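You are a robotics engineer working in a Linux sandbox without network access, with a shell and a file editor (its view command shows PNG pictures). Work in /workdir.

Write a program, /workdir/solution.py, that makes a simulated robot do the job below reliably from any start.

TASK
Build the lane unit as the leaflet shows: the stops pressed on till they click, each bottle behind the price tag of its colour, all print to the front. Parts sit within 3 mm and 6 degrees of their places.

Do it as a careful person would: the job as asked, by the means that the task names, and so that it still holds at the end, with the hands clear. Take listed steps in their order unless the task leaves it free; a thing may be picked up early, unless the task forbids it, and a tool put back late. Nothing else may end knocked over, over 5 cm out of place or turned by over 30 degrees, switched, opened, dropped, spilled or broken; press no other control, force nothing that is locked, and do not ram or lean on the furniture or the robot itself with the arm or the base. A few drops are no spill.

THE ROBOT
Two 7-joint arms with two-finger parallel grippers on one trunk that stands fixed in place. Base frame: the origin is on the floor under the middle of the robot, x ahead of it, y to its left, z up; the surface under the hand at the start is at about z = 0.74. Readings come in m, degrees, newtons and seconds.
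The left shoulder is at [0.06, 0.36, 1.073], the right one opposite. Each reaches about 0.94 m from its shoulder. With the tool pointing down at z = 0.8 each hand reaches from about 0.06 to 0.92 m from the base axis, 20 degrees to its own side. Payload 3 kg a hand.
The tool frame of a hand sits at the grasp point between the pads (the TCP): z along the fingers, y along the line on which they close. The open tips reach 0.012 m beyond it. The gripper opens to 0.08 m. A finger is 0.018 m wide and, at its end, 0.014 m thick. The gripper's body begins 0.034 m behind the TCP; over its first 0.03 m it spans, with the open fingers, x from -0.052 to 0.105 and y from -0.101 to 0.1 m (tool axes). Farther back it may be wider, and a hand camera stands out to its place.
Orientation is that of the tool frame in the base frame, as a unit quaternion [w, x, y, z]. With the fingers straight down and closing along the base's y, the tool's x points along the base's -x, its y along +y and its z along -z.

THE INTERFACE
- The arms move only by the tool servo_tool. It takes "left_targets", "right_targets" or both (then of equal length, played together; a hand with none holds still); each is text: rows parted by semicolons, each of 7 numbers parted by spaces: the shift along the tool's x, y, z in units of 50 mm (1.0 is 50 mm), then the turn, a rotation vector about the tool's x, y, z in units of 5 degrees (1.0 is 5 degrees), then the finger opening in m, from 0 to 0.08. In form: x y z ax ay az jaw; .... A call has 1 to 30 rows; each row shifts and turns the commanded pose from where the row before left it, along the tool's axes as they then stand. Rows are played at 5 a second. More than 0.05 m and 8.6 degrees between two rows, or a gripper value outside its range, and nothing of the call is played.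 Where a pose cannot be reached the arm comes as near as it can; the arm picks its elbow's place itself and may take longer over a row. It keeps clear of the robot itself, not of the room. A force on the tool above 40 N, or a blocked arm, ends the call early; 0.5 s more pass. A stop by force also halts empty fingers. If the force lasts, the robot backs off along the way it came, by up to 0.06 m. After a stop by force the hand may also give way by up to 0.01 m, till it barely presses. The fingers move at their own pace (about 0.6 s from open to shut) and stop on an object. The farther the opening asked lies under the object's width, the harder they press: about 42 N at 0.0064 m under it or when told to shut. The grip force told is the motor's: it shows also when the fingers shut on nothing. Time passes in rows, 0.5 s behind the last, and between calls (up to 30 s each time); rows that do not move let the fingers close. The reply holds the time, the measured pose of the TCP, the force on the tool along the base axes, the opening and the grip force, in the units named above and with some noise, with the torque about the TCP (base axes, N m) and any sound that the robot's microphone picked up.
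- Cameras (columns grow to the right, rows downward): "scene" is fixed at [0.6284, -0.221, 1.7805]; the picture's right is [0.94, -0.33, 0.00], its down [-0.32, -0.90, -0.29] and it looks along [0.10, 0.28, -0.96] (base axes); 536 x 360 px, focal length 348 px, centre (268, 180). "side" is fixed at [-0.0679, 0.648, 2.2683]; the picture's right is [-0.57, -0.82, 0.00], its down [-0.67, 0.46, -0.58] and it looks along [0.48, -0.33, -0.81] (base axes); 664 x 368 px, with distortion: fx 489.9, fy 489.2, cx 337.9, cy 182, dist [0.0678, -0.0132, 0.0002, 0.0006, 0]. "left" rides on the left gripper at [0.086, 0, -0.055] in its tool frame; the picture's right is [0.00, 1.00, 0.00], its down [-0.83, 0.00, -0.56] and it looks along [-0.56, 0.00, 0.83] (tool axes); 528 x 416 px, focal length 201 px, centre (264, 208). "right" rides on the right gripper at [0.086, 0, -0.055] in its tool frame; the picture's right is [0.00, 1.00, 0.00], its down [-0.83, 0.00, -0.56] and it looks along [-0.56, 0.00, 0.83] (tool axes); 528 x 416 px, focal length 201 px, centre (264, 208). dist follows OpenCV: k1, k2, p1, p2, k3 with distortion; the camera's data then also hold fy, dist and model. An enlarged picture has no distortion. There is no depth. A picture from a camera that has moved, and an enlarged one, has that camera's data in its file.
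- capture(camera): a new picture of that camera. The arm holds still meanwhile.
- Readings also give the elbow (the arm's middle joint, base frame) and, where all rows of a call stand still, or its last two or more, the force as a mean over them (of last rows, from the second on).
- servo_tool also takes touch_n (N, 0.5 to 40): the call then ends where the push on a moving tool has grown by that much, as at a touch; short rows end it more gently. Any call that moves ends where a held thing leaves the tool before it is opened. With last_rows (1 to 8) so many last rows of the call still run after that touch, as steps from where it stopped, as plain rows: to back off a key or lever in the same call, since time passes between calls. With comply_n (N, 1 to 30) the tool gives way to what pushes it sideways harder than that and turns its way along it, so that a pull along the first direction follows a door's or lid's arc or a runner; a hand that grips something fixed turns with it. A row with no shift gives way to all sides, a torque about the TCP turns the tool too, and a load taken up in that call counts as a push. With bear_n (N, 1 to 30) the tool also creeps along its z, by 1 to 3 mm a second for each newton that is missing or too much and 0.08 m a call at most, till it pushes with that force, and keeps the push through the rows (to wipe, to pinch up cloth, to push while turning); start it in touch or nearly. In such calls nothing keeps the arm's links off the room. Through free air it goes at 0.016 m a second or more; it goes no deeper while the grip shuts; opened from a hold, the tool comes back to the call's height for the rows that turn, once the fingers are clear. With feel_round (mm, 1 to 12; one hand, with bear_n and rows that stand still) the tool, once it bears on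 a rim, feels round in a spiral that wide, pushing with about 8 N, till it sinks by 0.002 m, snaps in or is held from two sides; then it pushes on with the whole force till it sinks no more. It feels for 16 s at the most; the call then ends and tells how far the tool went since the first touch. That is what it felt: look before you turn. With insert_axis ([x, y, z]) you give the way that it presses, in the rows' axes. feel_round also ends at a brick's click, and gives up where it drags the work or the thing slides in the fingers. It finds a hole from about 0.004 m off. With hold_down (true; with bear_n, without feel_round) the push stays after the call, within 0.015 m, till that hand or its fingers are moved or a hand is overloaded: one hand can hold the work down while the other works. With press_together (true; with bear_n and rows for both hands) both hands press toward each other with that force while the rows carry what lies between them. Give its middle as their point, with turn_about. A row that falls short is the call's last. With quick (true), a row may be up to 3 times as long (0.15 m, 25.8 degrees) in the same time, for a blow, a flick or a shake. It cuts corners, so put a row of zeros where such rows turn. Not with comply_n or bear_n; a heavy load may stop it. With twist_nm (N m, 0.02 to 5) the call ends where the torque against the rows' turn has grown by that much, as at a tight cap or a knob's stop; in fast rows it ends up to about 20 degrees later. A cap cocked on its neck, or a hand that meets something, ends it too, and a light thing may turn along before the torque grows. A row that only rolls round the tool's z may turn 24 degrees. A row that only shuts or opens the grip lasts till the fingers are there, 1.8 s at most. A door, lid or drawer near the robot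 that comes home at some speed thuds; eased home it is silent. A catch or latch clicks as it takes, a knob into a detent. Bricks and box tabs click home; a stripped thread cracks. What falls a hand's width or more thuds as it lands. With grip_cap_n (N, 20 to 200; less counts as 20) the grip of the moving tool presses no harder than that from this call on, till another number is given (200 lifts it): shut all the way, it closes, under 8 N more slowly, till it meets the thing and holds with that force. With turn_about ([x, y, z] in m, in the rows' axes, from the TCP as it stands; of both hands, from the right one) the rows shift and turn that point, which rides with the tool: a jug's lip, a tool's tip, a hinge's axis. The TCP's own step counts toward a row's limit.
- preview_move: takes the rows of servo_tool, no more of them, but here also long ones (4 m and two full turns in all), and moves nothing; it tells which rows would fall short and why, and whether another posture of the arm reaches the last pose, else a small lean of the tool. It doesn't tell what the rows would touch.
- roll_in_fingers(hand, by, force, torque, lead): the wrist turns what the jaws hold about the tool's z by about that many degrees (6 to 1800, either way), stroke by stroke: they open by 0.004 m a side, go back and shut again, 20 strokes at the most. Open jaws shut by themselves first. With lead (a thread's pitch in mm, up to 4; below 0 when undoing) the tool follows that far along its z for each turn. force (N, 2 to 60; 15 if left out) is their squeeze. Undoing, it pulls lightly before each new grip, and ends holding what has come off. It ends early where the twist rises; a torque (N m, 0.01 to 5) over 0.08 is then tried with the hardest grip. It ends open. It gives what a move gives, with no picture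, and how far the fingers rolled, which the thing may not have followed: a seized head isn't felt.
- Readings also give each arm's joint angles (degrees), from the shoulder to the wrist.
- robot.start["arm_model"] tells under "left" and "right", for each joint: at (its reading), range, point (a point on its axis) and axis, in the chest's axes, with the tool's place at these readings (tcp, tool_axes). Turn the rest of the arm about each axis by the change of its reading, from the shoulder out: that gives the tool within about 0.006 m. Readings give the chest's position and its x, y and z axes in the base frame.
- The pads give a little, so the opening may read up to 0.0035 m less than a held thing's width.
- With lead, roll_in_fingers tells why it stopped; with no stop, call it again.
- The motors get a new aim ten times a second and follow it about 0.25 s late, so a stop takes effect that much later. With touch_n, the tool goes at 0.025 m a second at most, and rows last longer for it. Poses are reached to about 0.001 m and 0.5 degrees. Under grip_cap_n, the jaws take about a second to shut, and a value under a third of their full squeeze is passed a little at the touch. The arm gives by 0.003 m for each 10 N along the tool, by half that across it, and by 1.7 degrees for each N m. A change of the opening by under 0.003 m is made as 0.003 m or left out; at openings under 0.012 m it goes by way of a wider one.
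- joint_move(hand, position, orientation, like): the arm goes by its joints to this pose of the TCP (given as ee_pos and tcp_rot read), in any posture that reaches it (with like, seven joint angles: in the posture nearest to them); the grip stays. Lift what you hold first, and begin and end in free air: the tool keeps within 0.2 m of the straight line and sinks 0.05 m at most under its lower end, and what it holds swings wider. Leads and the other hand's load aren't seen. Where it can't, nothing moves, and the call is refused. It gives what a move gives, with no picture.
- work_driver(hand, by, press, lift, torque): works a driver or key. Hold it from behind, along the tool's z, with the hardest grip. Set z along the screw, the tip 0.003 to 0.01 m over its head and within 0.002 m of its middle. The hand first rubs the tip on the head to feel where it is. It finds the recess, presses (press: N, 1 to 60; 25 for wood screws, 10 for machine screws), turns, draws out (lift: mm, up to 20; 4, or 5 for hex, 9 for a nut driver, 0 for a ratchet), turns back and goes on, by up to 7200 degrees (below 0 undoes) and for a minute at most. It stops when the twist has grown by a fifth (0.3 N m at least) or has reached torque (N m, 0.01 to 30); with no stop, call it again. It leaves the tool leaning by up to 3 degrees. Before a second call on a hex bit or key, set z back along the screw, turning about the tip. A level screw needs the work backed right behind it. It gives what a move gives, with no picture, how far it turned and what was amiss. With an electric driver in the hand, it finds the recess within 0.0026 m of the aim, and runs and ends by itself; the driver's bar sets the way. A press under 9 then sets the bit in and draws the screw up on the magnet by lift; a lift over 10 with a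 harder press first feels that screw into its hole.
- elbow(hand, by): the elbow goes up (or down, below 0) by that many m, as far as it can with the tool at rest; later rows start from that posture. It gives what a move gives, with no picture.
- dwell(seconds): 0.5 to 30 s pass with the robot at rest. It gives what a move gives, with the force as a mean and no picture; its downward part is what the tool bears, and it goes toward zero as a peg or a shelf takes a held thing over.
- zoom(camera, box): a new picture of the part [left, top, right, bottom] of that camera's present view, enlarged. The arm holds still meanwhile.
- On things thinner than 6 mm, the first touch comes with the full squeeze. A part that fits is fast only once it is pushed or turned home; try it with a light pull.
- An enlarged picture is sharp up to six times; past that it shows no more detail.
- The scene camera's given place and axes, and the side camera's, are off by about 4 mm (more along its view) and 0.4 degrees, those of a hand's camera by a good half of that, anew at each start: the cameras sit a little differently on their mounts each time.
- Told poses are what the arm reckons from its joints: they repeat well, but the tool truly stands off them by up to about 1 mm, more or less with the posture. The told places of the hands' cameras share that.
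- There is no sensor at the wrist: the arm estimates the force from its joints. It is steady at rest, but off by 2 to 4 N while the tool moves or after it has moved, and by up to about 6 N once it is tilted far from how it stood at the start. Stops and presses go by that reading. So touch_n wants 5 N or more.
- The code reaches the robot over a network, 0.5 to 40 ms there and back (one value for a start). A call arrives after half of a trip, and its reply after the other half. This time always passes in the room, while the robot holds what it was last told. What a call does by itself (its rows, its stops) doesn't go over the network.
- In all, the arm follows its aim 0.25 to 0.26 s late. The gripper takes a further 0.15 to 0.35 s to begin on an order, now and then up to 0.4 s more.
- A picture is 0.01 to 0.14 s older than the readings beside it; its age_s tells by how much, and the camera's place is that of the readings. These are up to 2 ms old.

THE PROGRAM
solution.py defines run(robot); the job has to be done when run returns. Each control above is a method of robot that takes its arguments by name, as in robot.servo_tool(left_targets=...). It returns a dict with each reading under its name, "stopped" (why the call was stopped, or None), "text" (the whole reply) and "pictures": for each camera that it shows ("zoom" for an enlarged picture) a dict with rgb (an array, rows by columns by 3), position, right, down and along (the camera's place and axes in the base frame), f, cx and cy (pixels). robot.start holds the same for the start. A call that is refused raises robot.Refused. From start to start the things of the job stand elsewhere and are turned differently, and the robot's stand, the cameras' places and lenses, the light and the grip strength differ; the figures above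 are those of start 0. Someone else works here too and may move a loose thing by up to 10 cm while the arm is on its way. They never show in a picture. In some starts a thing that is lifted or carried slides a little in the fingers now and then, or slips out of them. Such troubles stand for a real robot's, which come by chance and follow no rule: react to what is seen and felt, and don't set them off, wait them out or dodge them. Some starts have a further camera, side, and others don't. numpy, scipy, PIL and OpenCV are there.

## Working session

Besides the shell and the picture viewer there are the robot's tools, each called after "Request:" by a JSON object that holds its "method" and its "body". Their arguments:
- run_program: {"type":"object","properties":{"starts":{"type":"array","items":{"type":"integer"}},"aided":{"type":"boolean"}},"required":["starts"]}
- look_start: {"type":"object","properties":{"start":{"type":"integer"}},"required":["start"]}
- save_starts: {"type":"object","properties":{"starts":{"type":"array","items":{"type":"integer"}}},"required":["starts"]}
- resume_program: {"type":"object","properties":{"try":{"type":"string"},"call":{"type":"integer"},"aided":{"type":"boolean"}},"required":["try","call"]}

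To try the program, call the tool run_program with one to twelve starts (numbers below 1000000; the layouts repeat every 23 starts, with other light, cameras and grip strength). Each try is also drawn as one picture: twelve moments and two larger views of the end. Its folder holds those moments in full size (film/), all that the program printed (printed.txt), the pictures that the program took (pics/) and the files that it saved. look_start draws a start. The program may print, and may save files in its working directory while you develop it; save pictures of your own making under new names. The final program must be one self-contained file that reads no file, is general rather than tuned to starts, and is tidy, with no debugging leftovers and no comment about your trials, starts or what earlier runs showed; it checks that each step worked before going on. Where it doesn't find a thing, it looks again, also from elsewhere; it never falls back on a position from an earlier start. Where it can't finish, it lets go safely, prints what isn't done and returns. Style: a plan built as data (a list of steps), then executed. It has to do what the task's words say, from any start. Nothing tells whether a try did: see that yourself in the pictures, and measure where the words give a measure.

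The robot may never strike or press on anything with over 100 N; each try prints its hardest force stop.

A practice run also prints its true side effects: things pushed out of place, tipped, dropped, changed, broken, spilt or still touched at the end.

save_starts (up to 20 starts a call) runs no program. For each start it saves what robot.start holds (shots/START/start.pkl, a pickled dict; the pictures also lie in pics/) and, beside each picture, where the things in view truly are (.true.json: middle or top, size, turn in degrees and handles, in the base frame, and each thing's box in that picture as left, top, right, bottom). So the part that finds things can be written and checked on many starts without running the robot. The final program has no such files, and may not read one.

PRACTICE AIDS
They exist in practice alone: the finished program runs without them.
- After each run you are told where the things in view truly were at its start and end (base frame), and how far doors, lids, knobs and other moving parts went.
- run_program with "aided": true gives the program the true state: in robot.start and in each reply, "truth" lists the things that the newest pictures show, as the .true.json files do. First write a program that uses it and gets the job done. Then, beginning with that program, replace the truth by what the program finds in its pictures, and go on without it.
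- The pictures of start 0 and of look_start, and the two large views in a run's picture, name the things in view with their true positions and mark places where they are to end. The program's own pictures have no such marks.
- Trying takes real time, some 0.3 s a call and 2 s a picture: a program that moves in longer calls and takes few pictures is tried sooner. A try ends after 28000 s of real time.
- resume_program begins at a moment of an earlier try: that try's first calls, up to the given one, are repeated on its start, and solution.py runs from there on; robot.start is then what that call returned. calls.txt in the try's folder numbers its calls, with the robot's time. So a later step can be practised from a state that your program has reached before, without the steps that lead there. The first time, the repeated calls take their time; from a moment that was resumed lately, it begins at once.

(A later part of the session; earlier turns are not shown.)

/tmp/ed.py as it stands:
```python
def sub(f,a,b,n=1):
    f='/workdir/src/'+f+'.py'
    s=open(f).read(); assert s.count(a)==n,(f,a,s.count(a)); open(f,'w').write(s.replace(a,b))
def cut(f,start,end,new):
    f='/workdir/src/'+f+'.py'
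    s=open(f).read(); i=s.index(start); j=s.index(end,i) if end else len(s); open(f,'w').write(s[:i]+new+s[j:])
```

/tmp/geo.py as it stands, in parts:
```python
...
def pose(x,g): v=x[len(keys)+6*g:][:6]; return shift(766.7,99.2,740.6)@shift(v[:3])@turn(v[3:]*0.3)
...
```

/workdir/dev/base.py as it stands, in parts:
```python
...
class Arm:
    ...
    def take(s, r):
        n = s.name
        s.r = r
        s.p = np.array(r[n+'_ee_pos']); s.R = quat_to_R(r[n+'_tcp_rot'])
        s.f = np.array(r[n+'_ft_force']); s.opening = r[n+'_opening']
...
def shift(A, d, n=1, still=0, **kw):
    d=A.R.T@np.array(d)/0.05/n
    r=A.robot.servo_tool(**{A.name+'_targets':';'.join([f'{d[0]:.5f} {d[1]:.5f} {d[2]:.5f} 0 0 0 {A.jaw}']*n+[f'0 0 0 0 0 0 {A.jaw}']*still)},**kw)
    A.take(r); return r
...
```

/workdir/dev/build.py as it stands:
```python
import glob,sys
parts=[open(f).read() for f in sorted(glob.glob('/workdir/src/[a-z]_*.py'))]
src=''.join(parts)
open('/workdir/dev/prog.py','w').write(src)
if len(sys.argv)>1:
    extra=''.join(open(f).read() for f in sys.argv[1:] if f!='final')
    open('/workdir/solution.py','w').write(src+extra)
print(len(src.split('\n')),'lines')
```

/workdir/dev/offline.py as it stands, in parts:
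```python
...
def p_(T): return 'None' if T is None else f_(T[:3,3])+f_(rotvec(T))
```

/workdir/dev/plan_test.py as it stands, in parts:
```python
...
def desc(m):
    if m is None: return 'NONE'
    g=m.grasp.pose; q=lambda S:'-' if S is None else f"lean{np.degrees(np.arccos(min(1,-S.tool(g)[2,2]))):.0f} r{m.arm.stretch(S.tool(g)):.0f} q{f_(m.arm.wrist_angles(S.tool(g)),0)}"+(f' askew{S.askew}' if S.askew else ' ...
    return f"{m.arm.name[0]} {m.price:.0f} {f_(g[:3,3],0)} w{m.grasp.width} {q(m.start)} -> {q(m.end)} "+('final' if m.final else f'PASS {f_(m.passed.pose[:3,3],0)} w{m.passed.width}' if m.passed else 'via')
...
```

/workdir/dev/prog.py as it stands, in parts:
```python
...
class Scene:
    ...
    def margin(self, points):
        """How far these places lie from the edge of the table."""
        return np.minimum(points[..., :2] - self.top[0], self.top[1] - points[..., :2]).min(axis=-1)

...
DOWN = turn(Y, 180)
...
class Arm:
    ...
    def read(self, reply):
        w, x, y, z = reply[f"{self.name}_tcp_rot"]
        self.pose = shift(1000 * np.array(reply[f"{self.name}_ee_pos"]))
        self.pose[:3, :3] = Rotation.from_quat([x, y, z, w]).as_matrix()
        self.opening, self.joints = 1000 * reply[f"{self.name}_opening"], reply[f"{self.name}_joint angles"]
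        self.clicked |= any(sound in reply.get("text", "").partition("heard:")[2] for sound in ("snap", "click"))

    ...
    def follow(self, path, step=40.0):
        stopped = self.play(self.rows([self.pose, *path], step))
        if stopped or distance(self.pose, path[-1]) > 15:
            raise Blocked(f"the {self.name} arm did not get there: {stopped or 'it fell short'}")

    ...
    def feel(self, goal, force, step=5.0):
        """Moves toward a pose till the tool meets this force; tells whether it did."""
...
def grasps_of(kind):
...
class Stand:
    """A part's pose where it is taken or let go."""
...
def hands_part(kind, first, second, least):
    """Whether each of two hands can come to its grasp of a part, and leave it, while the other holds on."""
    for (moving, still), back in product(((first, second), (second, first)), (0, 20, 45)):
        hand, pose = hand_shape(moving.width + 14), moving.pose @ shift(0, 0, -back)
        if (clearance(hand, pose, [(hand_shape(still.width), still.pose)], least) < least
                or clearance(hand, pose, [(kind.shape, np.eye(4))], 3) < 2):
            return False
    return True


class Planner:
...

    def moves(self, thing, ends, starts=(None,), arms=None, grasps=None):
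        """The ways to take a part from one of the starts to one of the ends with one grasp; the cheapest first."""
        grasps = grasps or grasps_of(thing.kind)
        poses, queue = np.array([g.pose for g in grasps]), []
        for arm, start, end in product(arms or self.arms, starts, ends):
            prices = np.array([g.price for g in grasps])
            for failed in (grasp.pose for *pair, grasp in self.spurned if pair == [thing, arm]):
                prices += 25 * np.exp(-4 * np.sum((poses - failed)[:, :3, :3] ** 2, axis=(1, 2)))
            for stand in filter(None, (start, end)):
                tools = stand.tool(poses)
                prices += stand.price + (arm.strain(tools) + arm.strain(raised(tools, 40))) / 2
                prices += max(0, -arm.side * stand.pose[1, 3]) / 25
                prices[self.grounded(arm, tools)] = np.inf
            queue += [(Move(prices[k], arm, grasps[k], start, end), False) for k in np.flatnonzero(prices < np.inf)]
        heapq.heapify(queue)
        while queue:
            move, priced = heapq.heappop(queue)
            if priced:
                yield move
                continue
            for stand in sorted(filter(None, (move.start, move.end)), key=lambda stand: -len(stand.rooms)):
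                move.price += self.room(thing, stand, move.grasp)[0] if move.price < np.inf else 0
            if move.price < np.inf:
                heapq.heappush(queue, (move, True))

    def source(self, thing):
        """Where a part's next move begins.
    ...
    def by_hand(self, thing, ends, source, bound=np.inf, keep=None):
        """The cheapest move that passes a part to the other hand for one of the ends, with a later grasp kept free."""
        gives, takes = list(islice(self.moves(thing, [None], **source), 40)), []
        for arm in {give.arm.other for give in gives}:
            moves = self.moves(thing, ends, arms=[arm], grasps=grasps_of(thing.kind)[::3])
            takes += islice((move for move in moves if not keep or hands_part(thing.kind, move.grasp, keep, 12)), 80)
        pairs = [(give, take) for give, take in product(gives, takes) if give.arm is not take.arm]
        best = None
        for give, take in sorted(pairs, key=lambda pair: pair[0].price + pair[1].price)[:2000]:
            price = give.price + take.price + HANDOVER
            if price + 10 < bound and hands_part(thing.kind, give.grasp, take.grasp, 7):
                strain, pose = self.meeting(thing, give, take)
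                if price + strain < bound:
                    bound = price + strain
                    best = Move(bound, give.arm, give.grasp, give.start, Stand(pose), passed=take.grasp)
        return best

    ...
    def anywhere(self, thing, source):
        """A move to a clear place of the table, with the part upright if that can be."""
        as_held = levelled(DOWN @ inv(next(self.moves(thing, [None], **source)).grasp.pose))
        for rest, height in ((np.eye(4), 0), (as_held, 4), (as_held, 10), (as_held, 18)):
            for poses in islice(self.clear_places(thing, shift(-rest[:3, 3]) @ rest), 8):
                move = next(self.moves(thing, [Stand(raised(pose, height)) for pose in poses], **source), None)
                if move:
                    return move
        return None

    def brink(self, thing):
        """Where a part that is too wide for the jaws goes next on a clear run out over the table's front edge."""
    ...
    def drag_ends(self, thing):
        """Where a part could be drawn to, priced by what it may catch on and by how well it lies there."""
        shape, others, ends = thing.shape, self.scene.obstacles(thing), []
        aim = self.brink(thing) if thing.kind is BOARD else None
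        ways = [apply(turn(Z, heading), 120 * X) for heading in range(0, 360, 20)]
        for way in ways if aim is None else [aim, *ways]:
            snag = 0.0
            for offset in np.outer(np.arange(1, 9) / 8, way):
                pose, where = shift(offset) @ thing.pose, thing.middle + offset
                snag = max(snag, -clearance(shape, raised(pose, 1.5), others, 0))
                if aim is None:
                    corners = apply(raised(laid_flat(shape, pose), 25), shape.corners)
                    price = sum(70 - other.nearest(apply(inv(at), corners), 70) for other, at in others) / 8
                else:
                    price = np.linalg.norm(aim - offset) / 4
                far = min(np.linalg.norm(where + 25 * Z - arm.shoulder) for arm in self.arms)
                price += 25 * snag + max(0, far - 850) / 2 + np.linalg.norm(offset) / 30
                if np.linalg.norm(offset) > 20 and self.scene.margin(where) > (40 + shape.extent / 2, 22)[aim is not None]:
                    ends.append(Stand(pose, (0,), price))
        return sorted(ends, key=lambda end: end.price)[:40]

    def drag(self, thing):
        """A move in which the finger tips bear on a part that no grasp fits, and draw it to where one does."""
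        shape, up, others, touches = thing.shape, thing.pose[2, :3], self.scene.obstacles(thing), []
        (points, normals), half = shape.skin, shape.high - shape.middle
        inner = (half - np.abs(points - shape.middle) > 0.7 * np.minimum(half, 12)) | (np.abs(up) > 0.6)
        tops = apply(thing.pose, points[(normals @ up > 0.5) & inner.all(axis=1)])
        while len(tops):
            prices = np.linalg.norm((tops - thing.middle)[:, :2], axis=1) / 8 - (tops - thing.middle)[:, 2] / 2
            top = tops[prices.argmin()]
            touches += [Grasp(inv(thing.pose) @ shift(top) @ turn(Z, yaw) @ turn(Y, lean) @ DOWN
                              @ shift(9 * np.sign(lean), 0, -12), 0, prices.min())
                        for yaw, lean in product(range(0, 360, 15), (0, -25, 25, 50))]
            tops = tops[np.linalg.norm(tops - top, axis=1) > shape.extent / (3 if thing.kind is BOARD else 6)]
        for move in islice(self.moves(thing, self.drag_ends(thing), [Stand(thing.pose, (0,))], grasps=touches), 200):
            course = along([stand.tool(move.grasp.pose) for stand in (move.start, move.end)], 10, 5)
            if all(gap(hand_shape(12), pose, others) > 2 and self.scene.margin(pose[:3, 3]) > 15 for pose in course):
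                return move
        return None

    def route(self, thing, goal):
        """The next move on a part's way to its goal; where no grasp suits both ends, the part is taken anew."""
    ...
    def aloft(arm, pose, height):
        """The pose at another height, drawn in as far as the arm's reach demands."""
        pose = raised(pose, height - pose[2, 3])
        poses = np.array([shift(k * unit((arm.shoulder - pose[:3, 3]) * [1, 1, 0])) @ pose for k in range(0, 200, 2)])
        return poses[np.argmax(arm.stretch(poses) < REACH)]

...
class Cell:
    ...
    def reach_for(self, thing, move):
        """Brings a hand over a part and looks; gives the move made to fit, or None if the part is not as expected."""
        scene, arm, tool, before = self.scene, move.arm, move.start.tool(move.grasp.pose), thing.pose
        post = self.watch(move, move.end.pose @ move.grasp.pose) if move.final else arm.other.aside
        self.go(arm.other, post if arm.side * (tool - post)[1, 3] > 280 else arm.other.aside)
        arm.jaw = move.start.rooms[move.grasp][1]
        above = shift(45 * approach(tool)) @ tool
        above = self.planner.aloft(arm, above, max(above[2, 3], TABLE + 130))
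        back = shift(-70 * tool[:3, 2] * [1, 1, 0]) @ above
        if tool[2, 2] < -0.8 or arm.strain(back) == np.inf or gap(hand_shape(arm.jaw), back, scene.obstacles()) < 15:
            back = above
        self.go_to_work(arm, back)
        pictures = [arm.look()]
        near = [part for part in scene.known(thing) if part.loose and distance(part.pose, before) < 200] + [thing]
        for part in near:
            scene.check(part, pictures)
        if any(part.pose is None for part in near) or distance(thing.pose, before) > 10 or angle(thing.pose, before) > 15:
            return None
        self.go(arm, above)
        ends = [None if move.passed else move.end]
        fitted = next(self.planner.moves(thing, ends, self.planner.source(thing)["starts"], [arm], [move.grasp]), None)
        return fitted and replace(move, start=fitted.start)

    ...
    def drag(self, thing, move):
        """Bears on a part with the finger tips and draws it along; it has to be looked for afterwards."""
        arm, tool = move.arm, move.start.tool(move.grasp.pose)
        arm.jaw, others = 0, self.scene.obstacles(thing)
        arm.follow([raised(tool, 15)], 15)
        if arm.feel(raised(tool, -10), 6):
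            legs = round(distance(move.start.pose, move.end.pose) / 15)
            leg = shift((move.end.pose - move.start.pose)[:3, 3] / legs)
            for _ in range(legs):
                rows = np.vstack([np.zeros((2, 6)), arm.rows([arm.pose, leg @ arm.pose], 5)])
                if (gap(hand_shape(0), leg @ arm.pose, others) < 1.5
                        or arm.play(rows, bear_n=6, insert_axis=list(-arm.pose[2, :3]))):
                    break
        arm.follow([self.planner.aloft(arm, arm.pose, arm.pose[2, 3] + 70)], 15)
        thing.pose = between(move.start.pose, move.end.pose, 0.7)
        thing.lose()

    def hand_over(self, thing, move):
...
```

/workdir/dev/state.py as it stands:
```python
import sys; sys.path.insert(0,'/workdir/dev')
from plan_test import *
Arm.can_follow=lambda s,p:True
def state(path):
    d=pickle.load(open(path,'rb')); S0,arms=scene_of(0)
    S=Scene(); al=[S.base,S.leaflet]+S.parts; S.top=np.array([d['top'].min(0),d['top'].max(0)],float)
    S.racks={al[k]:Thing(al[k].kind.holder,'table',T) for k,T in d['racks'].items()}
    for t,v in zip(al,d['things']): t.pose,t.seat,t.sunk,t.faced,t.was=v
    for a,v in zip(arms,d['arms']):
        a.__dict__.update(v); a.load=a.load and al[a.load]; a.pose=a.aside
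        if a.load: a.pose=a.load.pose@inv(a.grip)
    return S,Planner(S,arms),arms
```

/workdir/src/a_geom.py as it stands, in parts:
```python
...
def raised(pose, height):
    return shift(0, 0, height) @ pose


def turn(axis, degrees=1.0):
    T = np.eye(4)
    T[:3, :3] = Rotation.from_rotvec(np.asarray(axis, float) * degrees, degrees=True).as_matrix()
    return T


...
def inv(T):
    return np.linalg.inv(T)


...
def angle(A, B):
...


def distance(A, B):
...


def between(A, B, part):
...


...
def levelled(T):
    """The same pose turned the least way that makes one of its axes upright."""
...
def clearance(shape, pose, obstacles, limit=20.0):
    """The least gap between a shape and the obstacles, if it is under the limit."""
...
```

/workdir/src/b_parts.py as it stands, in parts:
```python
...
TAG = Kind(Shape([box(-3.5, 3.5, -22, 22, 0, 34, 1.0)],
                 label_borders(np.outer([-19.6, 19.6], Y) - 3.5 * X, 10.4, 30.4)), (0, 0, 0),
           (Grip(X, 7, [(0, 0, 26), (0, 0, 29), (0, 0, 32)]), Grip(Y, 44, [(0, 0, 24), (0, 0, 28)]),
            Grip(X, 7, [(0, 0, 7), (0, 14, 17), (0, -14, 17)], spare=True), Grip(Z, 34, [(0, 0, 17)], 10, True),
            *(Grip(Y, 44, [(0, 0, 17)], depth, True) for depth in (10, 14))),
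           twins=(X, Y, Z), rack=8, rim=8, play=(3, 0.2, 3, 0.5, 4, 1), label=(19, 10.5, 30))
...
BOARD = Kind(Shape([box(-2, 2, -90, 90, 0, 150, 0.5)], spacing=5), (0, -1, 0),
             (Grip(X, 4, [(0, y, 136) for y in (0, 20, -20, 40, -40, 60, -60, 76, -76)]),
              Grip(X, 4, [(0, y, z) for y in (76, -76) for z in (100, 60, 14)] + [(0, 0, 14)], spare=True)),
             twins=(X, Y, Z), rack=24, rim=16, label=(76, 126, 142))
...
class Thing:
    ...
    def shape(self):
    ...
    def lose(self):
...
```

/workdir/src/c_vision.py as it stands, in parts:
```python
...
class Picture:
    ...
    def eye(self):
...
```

```bash
cd /workdir && cat > /tmp/e1.py <<'EOF'
exec(open('/tmp/ed.py').read())
sub('f_plan','''    def moves(self, thing, ends, starts=(None,), arms=None, grasps=None):
        """The ways to take a part from one of the starts to one of the ends with one grasp; the cheapest first."""
        grasps = grasps or grasps_of(thing.kind)
        poses, queue = np.array([g.pose for g in grasps]), []
''','''    def moves(self, thing, ends, starts=(None,), arms=None, grasps=None, once=True):
        """The ways to take a part from one of the starts to one of the ends with one grasp; the cheapest first."""
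        grasps = grasps or grasps_of(thing.kind)
        poses, queue, used = np.array([g.pose for g in grasps]), [], set()
''')
sub('f_plan','''            move, priced = heapq.heappop(queue)
            if priced:
                yield move
''','''            move, priced = heapq.heappop(queue)
            if once and (move.arm, move.grasp) in used:
                continue
            if priced:
                used.add((move.arm, move.grasp))
                yield move
''')
sub('f_plan','''        for move in islice(self.moves(thing, self.drag_ends(thing), [Stand(thing.pose, (0,))], grasps=touches), 200):
''','''        moves = self.moves(thing, self.drag_ends(thing), [Stand(thing.pose, (0,))], grasps=touches, once=False)
        for move in islice(moves, 200):
''')
sub('f_plan','''                or clearance(hand, pose, [(kind.shape, np.eye(4))], 3) < 2):
''','''                or (back or moving is second) and clearance(hand, pose, [(kind.shape, np.eye(4))], 3) < 2):
''')
sub('f_plan','''        gives, takes = list(islice(self.moves(thing, [None], **source), 40)), []
        for arm in {give.arm.other for give in gives}:
            moves = self.moves(thing, ends, arms=[arm], grasps=grasps_of(thing.kind)[::3])
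            takes += islice((move for move in moves if not keep or hands_part(thing.kind, move.grasp, keep, 12)), 80)
        pairs = [(give, take) for give, take in product(gives, takes) if give.arm is not take.arm]
        best = None
''','''        best, pairs = None, []
        for arm in source.get("arms", self.arms):
            gives = list(islice(self.moves(thing, [None], **source | dict(arms=[arm])), 30))
            takes = self.moves(thing, ends, arms=[arm.other], grasps=grasps_of(thing.kind)[::3]) if gives else ()
            takes = (take for take in takes if not keep or hands_part(thing.kind, take.grasp, keep, 12))
            pairs += product(gives, islice(takes, 80))
''')
sub('f_plan','''        aim = self.brink(thing) if thing.kind is BOARD else None
''','''        aim, inset = (self.brink(thing), 22) if thing.kind is BOARD else (None, 40 + shape.extent / 2)
''')
sub('f_plan','''self.scene.margin(where) > (40 + shape.extent / 2, 22)[aim is not None]:''','''self.scene.margin(where) > inset:''')
sub('f_plan','''        for rest, height in ((np.eye(4), 0), (as_held, 4), (as_held, 10), (as_held, 18)):
''','''        upright = turn(Y, -80) if thing.kind is BOARD else np.eye(4)
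        for rest, height in ((upright, 0), (as_held, 4), (as_held, 10), (as_held, 18)):
''') if 0 else None
sub('g_cell','''        if arm.feel(raised(tool, -10), 6):
            legs''','''        if arm.feel(raised(tool, -20), 6):
            legs''')
sub('g_cell','''        arm.follow([self.planner.aloft(arm, arm.pose, arm.pose[2, 3] + 70)], 15)
        thing.pose = between(move.start.pose, move.end.pose, 0.7)
        thing.lose()
''','''        thing.pose = shift(0.7 * (arm.pose - tool)[:3, 3] * [1, 1, 0]) @ thing.pose
        thing.lose()
        arm.follow([self.planner.aloft(arm, arm.pose, arm.pose[2, 3] + 70)], 15)
''')
sub('g_cell','''        if any(part.pose is None for part in near) or distance(thing.pose, before) > 10 or angle(thing.pose, before) > 15:
            return None
''','''        if any(part.pose is None for part in near):
            return None
        if distance(thing.pose, before) > 10 or angle(thing.pose, before) > 15:
            return None
''')
EOF
python3 /tmp/e1.py && python3 dev/build.py && cat > /tmp/t35.py <<'EOF'
import sys,time; sys.path.insert(0,'/workdir/dev')
from state import *
S,P,arms=state('/workdir/runs/025_start92/state551.pkl')
t=next(p for p in S.parts if p.kind is TAG and p.colour=='green'); goal=Stand(S.base.pose@shift(-67,56,14),(8,5))
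t0=time.time(); m=P.route(t,goal); print(desc(m),time.time()-t0)
S,P,arms=state('/workdir/runs/025_start95/state1048.pkl')
t=S.parts[0]; goal=Stand(S.base.pose@shift(67.5,0,14),(20,12))
t0=time.time(); m=P.route(t,goal); print(desc(m),time.time()-t0)
EOF
OMP_NUM_THREADS=1 python3 /tmp/t35.py; sed -n 1,200p dev/plan_test.py; cat dev/fuzz.py
```

```text
2025 lines
r 95 (10 -0 17) w34 lean0 r685 q(-0 64 63) -> lean65 r629 q(63 89 -8) PASS (0 0 28) w44 2.5548524856567383
l 78 (0 -67 24) w4 - -> lean91 r444 q(-101 85 -155) PASS (0 -20 136) w4 0.526679515838623
import sys; sys.path.insert(0,'/workdir/dev')
from offline import *
import glob
class R: pass
def scene_of(i):
    th={}
    for f in glob.glob(f'/workdir/shots/{i}/pics/*.true.json'):
        for t in json.load(open(f))['things']: th[(t['name'],tuple(t['centre']))]=t
    r=R(); r.start=pickle.load(open(f'/workdir/shots/{i}/start.pkl','rb'))
    S=Scene(); S.top=np.array([[540.,-550],[1200,650]])
    free=[S.base]+S.parts
    for t in th.values():
        k=[k for k,n in NAMES.items() if n in t['name'] or (n=='base' and 'unit base' in t['name'])]
        if not k: continue
        p=next(p for p in free if p.kind is k[0]); free.remove(p)
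        p.sunk=p.kind.rack; p.faced=True
        p.pose=on_table(p.shape,shift(np.array(t['centre'])*1000)@turn(Z,t['yaw']+90)@(turn(Y,-90) if t['tilt'] else np.eye(4))@shift(-p.shape.middle),6*bool(p.sunk))
    by=next((p.pose[1,3]-280 for p in S.parts if p.kind in(BOARD,FENCE) and p.pose is not None),None)
    if S.base.pose is None: S.base.pose=shift(765,by,740)
    by=S.base.pose[1,3]
    for k,xy in ((BOARD,[(868,280)]),(FENCE,[(802,280)]),(DIVIDER,[(665,202+45*j) for j in range(4)]),(TAG,[(745,-360),(745,-285),(745,-210)])):
        for p,(x,y) in zip([p for p in S.parts if p.kind is k],xy): p.pose,p.sunk,p.faced=shift(x,by+y,746),k.rack,True
    S.note_racks()
    arms=[Arm(r,'left'),Arm(r,'right')]; arms[0].other,arms[1].other=arms[::-1]
    return S,arms
SEQ=[(STOP,shift(8.6,y,14)) for y in LANES.values()]+[(DIVIDER,shift(13.2,y,14)) for y in list(SLOTS.values())[::-1]]+[(TAG,shift(-67,y,14)) for y in (56,-56,0)]+[(FENCE,shift(-41,0,14))]+[(BOTTLE,shift(-21,y,14)) for y in (56,-56,0)]+[(BOARD,shift(67.5,0,14))]
def desc(m):
    if m is None: return 'NONE'
    g=m.grasp.pose; q=lambda S:'-' if S is None else f"lean{np.degrees(np.arccos(min(1,-S.tool(g)[2,2]))):.0f} r{m.arm.stretch(S.tool(g)):.0f} q{f_(m.arm.wrist_angles(S.tool(g)),0)}"+(f' askew{S.askew}' if S.askew else '')
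    return f"{m.arm.name[0]} {m.price:.0f} {f_(g[:3,3],0)} w{m.grasp.width} {q(m.start)} -> {q(m.end)} "+('final' if m.final else f'PASS {f_(m.passed.pose[:3,3],0)} w{m.passed.width}' if m.passed else 'via')
DROP=[None]
def play(P,t,seat,verbose):
    out=[]
    for leg in range(12):
        t0=time.time(); m=P.route(t,Stand(P.scene.base.pose@seat,(20,12) if t.kind is BOARD else (8,5)))
        if verbose: print(NAMES[t.kind],desc(m),f'{time.time()-t0:.1f}s')
        out.append('NONE' if not m else f"{m.arm.name[0]}{m.price:.0f}"+('' if m.final else '~' if m.passed else '>' if m.grasp.width else f'D{f_((m.end.pose-m.start.pose)[:2,3],0)}>'))
        for a in P.arms: a.load=None
        if not m or m.final: break
        t.pose,t.sunk=m.end.pose,0
        if m.passed: o=m.arm.other; o.load,o.grip,o.width=t,inv(m.passed.pose),m.passed.width
        elif not m.grasp.width: t.pose=DROP[0](t,t.pose,P.scene.obstacles(t),np.random.default_rng(leg))
        else: t.pose=on_table(t.shape,levelled(t.pose))
    for a in P.arms: a.load=None
    return ''.join(out)
if __name__=='__main__':
  verbose=len(sys.argv)<4
  for i in map(int,sys.argv[1:]):
    S,arms=scene_of(i); P=Planner(S,arms); print('==',i,S.base.pose[1,3],end=' ' if not verbose else '\n'); T0=time.time()
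    for kind,seat in SEQ:
        c=[p for p in S.parts if p.kind is kind and p.seat is None and p.pose is not None]
        if not c: print('?',end=' '); continue
        r=play(P,c[0],seat,verbose)
        if not verbose: print(NAMES[kind][:2]+':'+r,end=' ')
        c[0].seat=seat; c[0].sunk=0
    print(f'{time.time()-T0:.0f}s')
import sys; sys.path.insert(0,'/workdir/dev')
from plan_test import *
from multiprocessing import Pool
Arm.can_follow=lambda s,p:True
def drop(t,pose,obst,rng):
    sh=t.shape; com=np.array([-3.5,0,17.]) if t.kind is STOP else sh.middle
    near=[(s,T) for s,T in obst if s.nearest(apply(inv(T),apply(pose,sh.middle)[None]*[1,1,0]+[0,0,TABLE+20]),300)<sh.extent+70]
    g=lambda T:gap(sh,T,near,8)
    while g(pose)<0.2: pose=raised(pose,5)
    while (d:=g(pose))>0.25: pose=raised(pose,-max(d-0.2,0.1))
    for size,n in ((6,250),(3,350),(1.2,300),(0.5,150)):
        for _ in range(n):
            s=rng.normal(0,size,6)*rng.random(); s[2]*=0.3; s[5]*=0.4; c=apply(pose,com)
            T=turn_about(c,s[3:]*40/sh.extent)@pose
            T=shift(s[0]*.3,s[1]*.3,-abs(s[2]))@T
            if apply(T,sh.corners)[:,2].min()<TABLE+0.05: T=on_table(sh,T,0.05)
            if apply(T,com)[2]<c[2]-0.04*np.linalg.norm(s[:2])*.3 and g(T)>0: pose=T
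    flat=on_table(sh,levelled(pose))
    if angle(flat,pose)<4 and abs(flat[2,3]-pose[2,3])<3: pose=flat
    return pose
DROP[0]=drop
def make(seed):
    rng=np.random.default_rng(seed); i=seed%23
    S,arms=scene_of(i); P=Planner(S,arms); k=rng.integers(len(SEQ)-1)
    for j,(kind,seat) in enumerate(SEQ[:k+1]):
        c=[p for p in S.parts if p.kind is kind and p.seat is None and p.pose is not None]
        if not c:
            if j==k: return None
            continue
        t=min(c,key=lambda p:distance(p.pose,S.base.pose))
        if j<k: t.seat=seat; t.sunk=0
    goal=Stand(S.base.pose@seat,(8,5)); m=P.route(t,goal)
    if not m or m.passed: return None
    a=m.arm; a.other.pose=a.other.aside; a.load,a.grip,a.width,a.jaw,a.opening=t,inv(m.grasp.pose),m.grasp.width,0,m.grasp.width
    a.pose=raised(m.start.tool(m.grasp.pose),20+kind.rack); t.sunk=0
    try: path=[a.pose]*3+P.way(a,raised(m.end.pose@m.grasp.pose,kind.rim+35))
    except Blocked: return None
    path+=[path[-1]]*2
    pose=path[rng.integers(len(path))]@a.grip; h=pose[2,3]-TABLE; a.load=None; a.pose=a.aside
    pose=shift(*rng.normal(0,5+0.2*h,2),0)@turn_about(apply(pose,t.shape.middle),rng.normal(0,rng.choice([10,40,90]),3))@pose
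    pose=drop(t,pose,S.obstacles(t),rng)
    return seed,i,k,[(p.pose,p.seat,p.sunk) for p in S.parts],S.parts.index(t),pose
def restore(case):
    seed,i,k,parts,n,pose=case; S,arms=scene_of(i)
    for p,v in zip(S.parts,parts): p.pose,p.seat,p.sunk=v
    t=S.parts[n]; t.pose=t.was=pose
    for a in arms: a.pose=a.aside
    return S,Planner(S,arms),t,SEQ[k][1]
def test(case):
    S,P,t,seat=restore(case); t0=time.time(); info=f"{case[0]} {NAMES[t.kind]} at{f_(t.middle-S.base.pose[:3,3],0)} up{f_(t.pose[2,:3],2)} {'rest' if t.resting else 'odd'} r{min(np.linalg.norm((t.middle-a.shoulder)[:2]) for a in P.arms):.0f}"
    r=play(P,t,seat,False)
    return NAMES[t.kind],'NONE' not in r and r[-1] not in '~>',info,r,time.time()-t0
if __name__=='__main__':
    if sys.argv[1]=='make':
        R=[r for r in Pool(2).map(make,range(int(sys.argv[2])),4) if r]; pickle.dump(R,open('/workdir/dev/cases.pkl','wb')); print(len(R))
    else:
        C=pickle.load(open('/workdir/dev/cases.pkl','rb'))
        if sys.argv[1]=='failed': bad=pickle.load(open('/tmp/bad.pkl','rb')); C=[c for c in C if c[0] in bad]
        R=Pool(2).map(test,C,2)
        for n in sorted({r[0] for r in R}):
            r=[x for x in R if x[0]==n]; print(n,sum(x[1] for x in r),'of',len(r),'max time',round(max(x[4] for x in r)))
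            for x in r:
                if not x[1] or sys.argv[2:]: print('    ',x[2],x[3])
        if sys.argv[1]=='all': pickle.dump([c[0] for c,r in zip(C,R) if not r[1]],open('/tmp/bad.pkl','wb'))
```

```bash
cd /workdir && cat > /tmp/e2.py <<'EOF'
exec(open('/tmp/ed.py').read())
sub('f_plan','''        """A move to a clear place of the table, with the part upright if that can be."""
        as_held = levelled(DOWN @ inv(next(self.moves(thing, [None], **source)).grasp.pose))
        for rest, height in ((np.eye(4), 0), (as_held, 4), (as_held, 10), (as_held, 18)):
''','''        """A move to a clear place of the table, with the part upright if that can be; the board is laid down."""
        as_held = levelled(DOWN @ inv(next(self.moves(thing, [None], **source)).grasp.pose))
        best = turn(X, 50) @ as_held if thing.kind is BOARD else np.eye(4)
        for rest, height in ((best, 0), (as_held, 4), (as_held, 10), (as_held, 18)):
''')
EOF
python3 /tmp/e2.py && python3 dev/build.py final && cat >> /tmp/t35.py <<'EOF'
m=P.anywhere(t,P.source(t)); print(desc(m),p_(m.end.pose))
EOF
OMP_NUM_THREADS=1 python3 /tmp/t35.py; (OMP_NUM_THREADS=1 nohup python3 dev/fuzz.py all > /tmp/fuzz.txt 2>&1; OMP_NUM_THREADS=1 python3 dev/plan_test.py $(seq 0 22) > /tmp/plans_after.txt 2>&1 ) > /dev/null 2>&1 &
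sleep 1
```

```text
2026 lines
r 95 (10 -0 17) w34 lean0 r685 q(-0 64 63) -> lean65 r629 q(63 89 -8) PASS (0 0 28) w44 2.5760228633880615
l 78 (0 -67 24) w4 - -> lean91 r444 q(-101 85 -155) PASS (0 -20 136) w4 0.5250160694122314
l 3 (0 -67 24) w4 - -> lean36 r621 q(30 84 -48) via (620.0 80.0 894.0)(-15.5 -179.3 -0.0)
```

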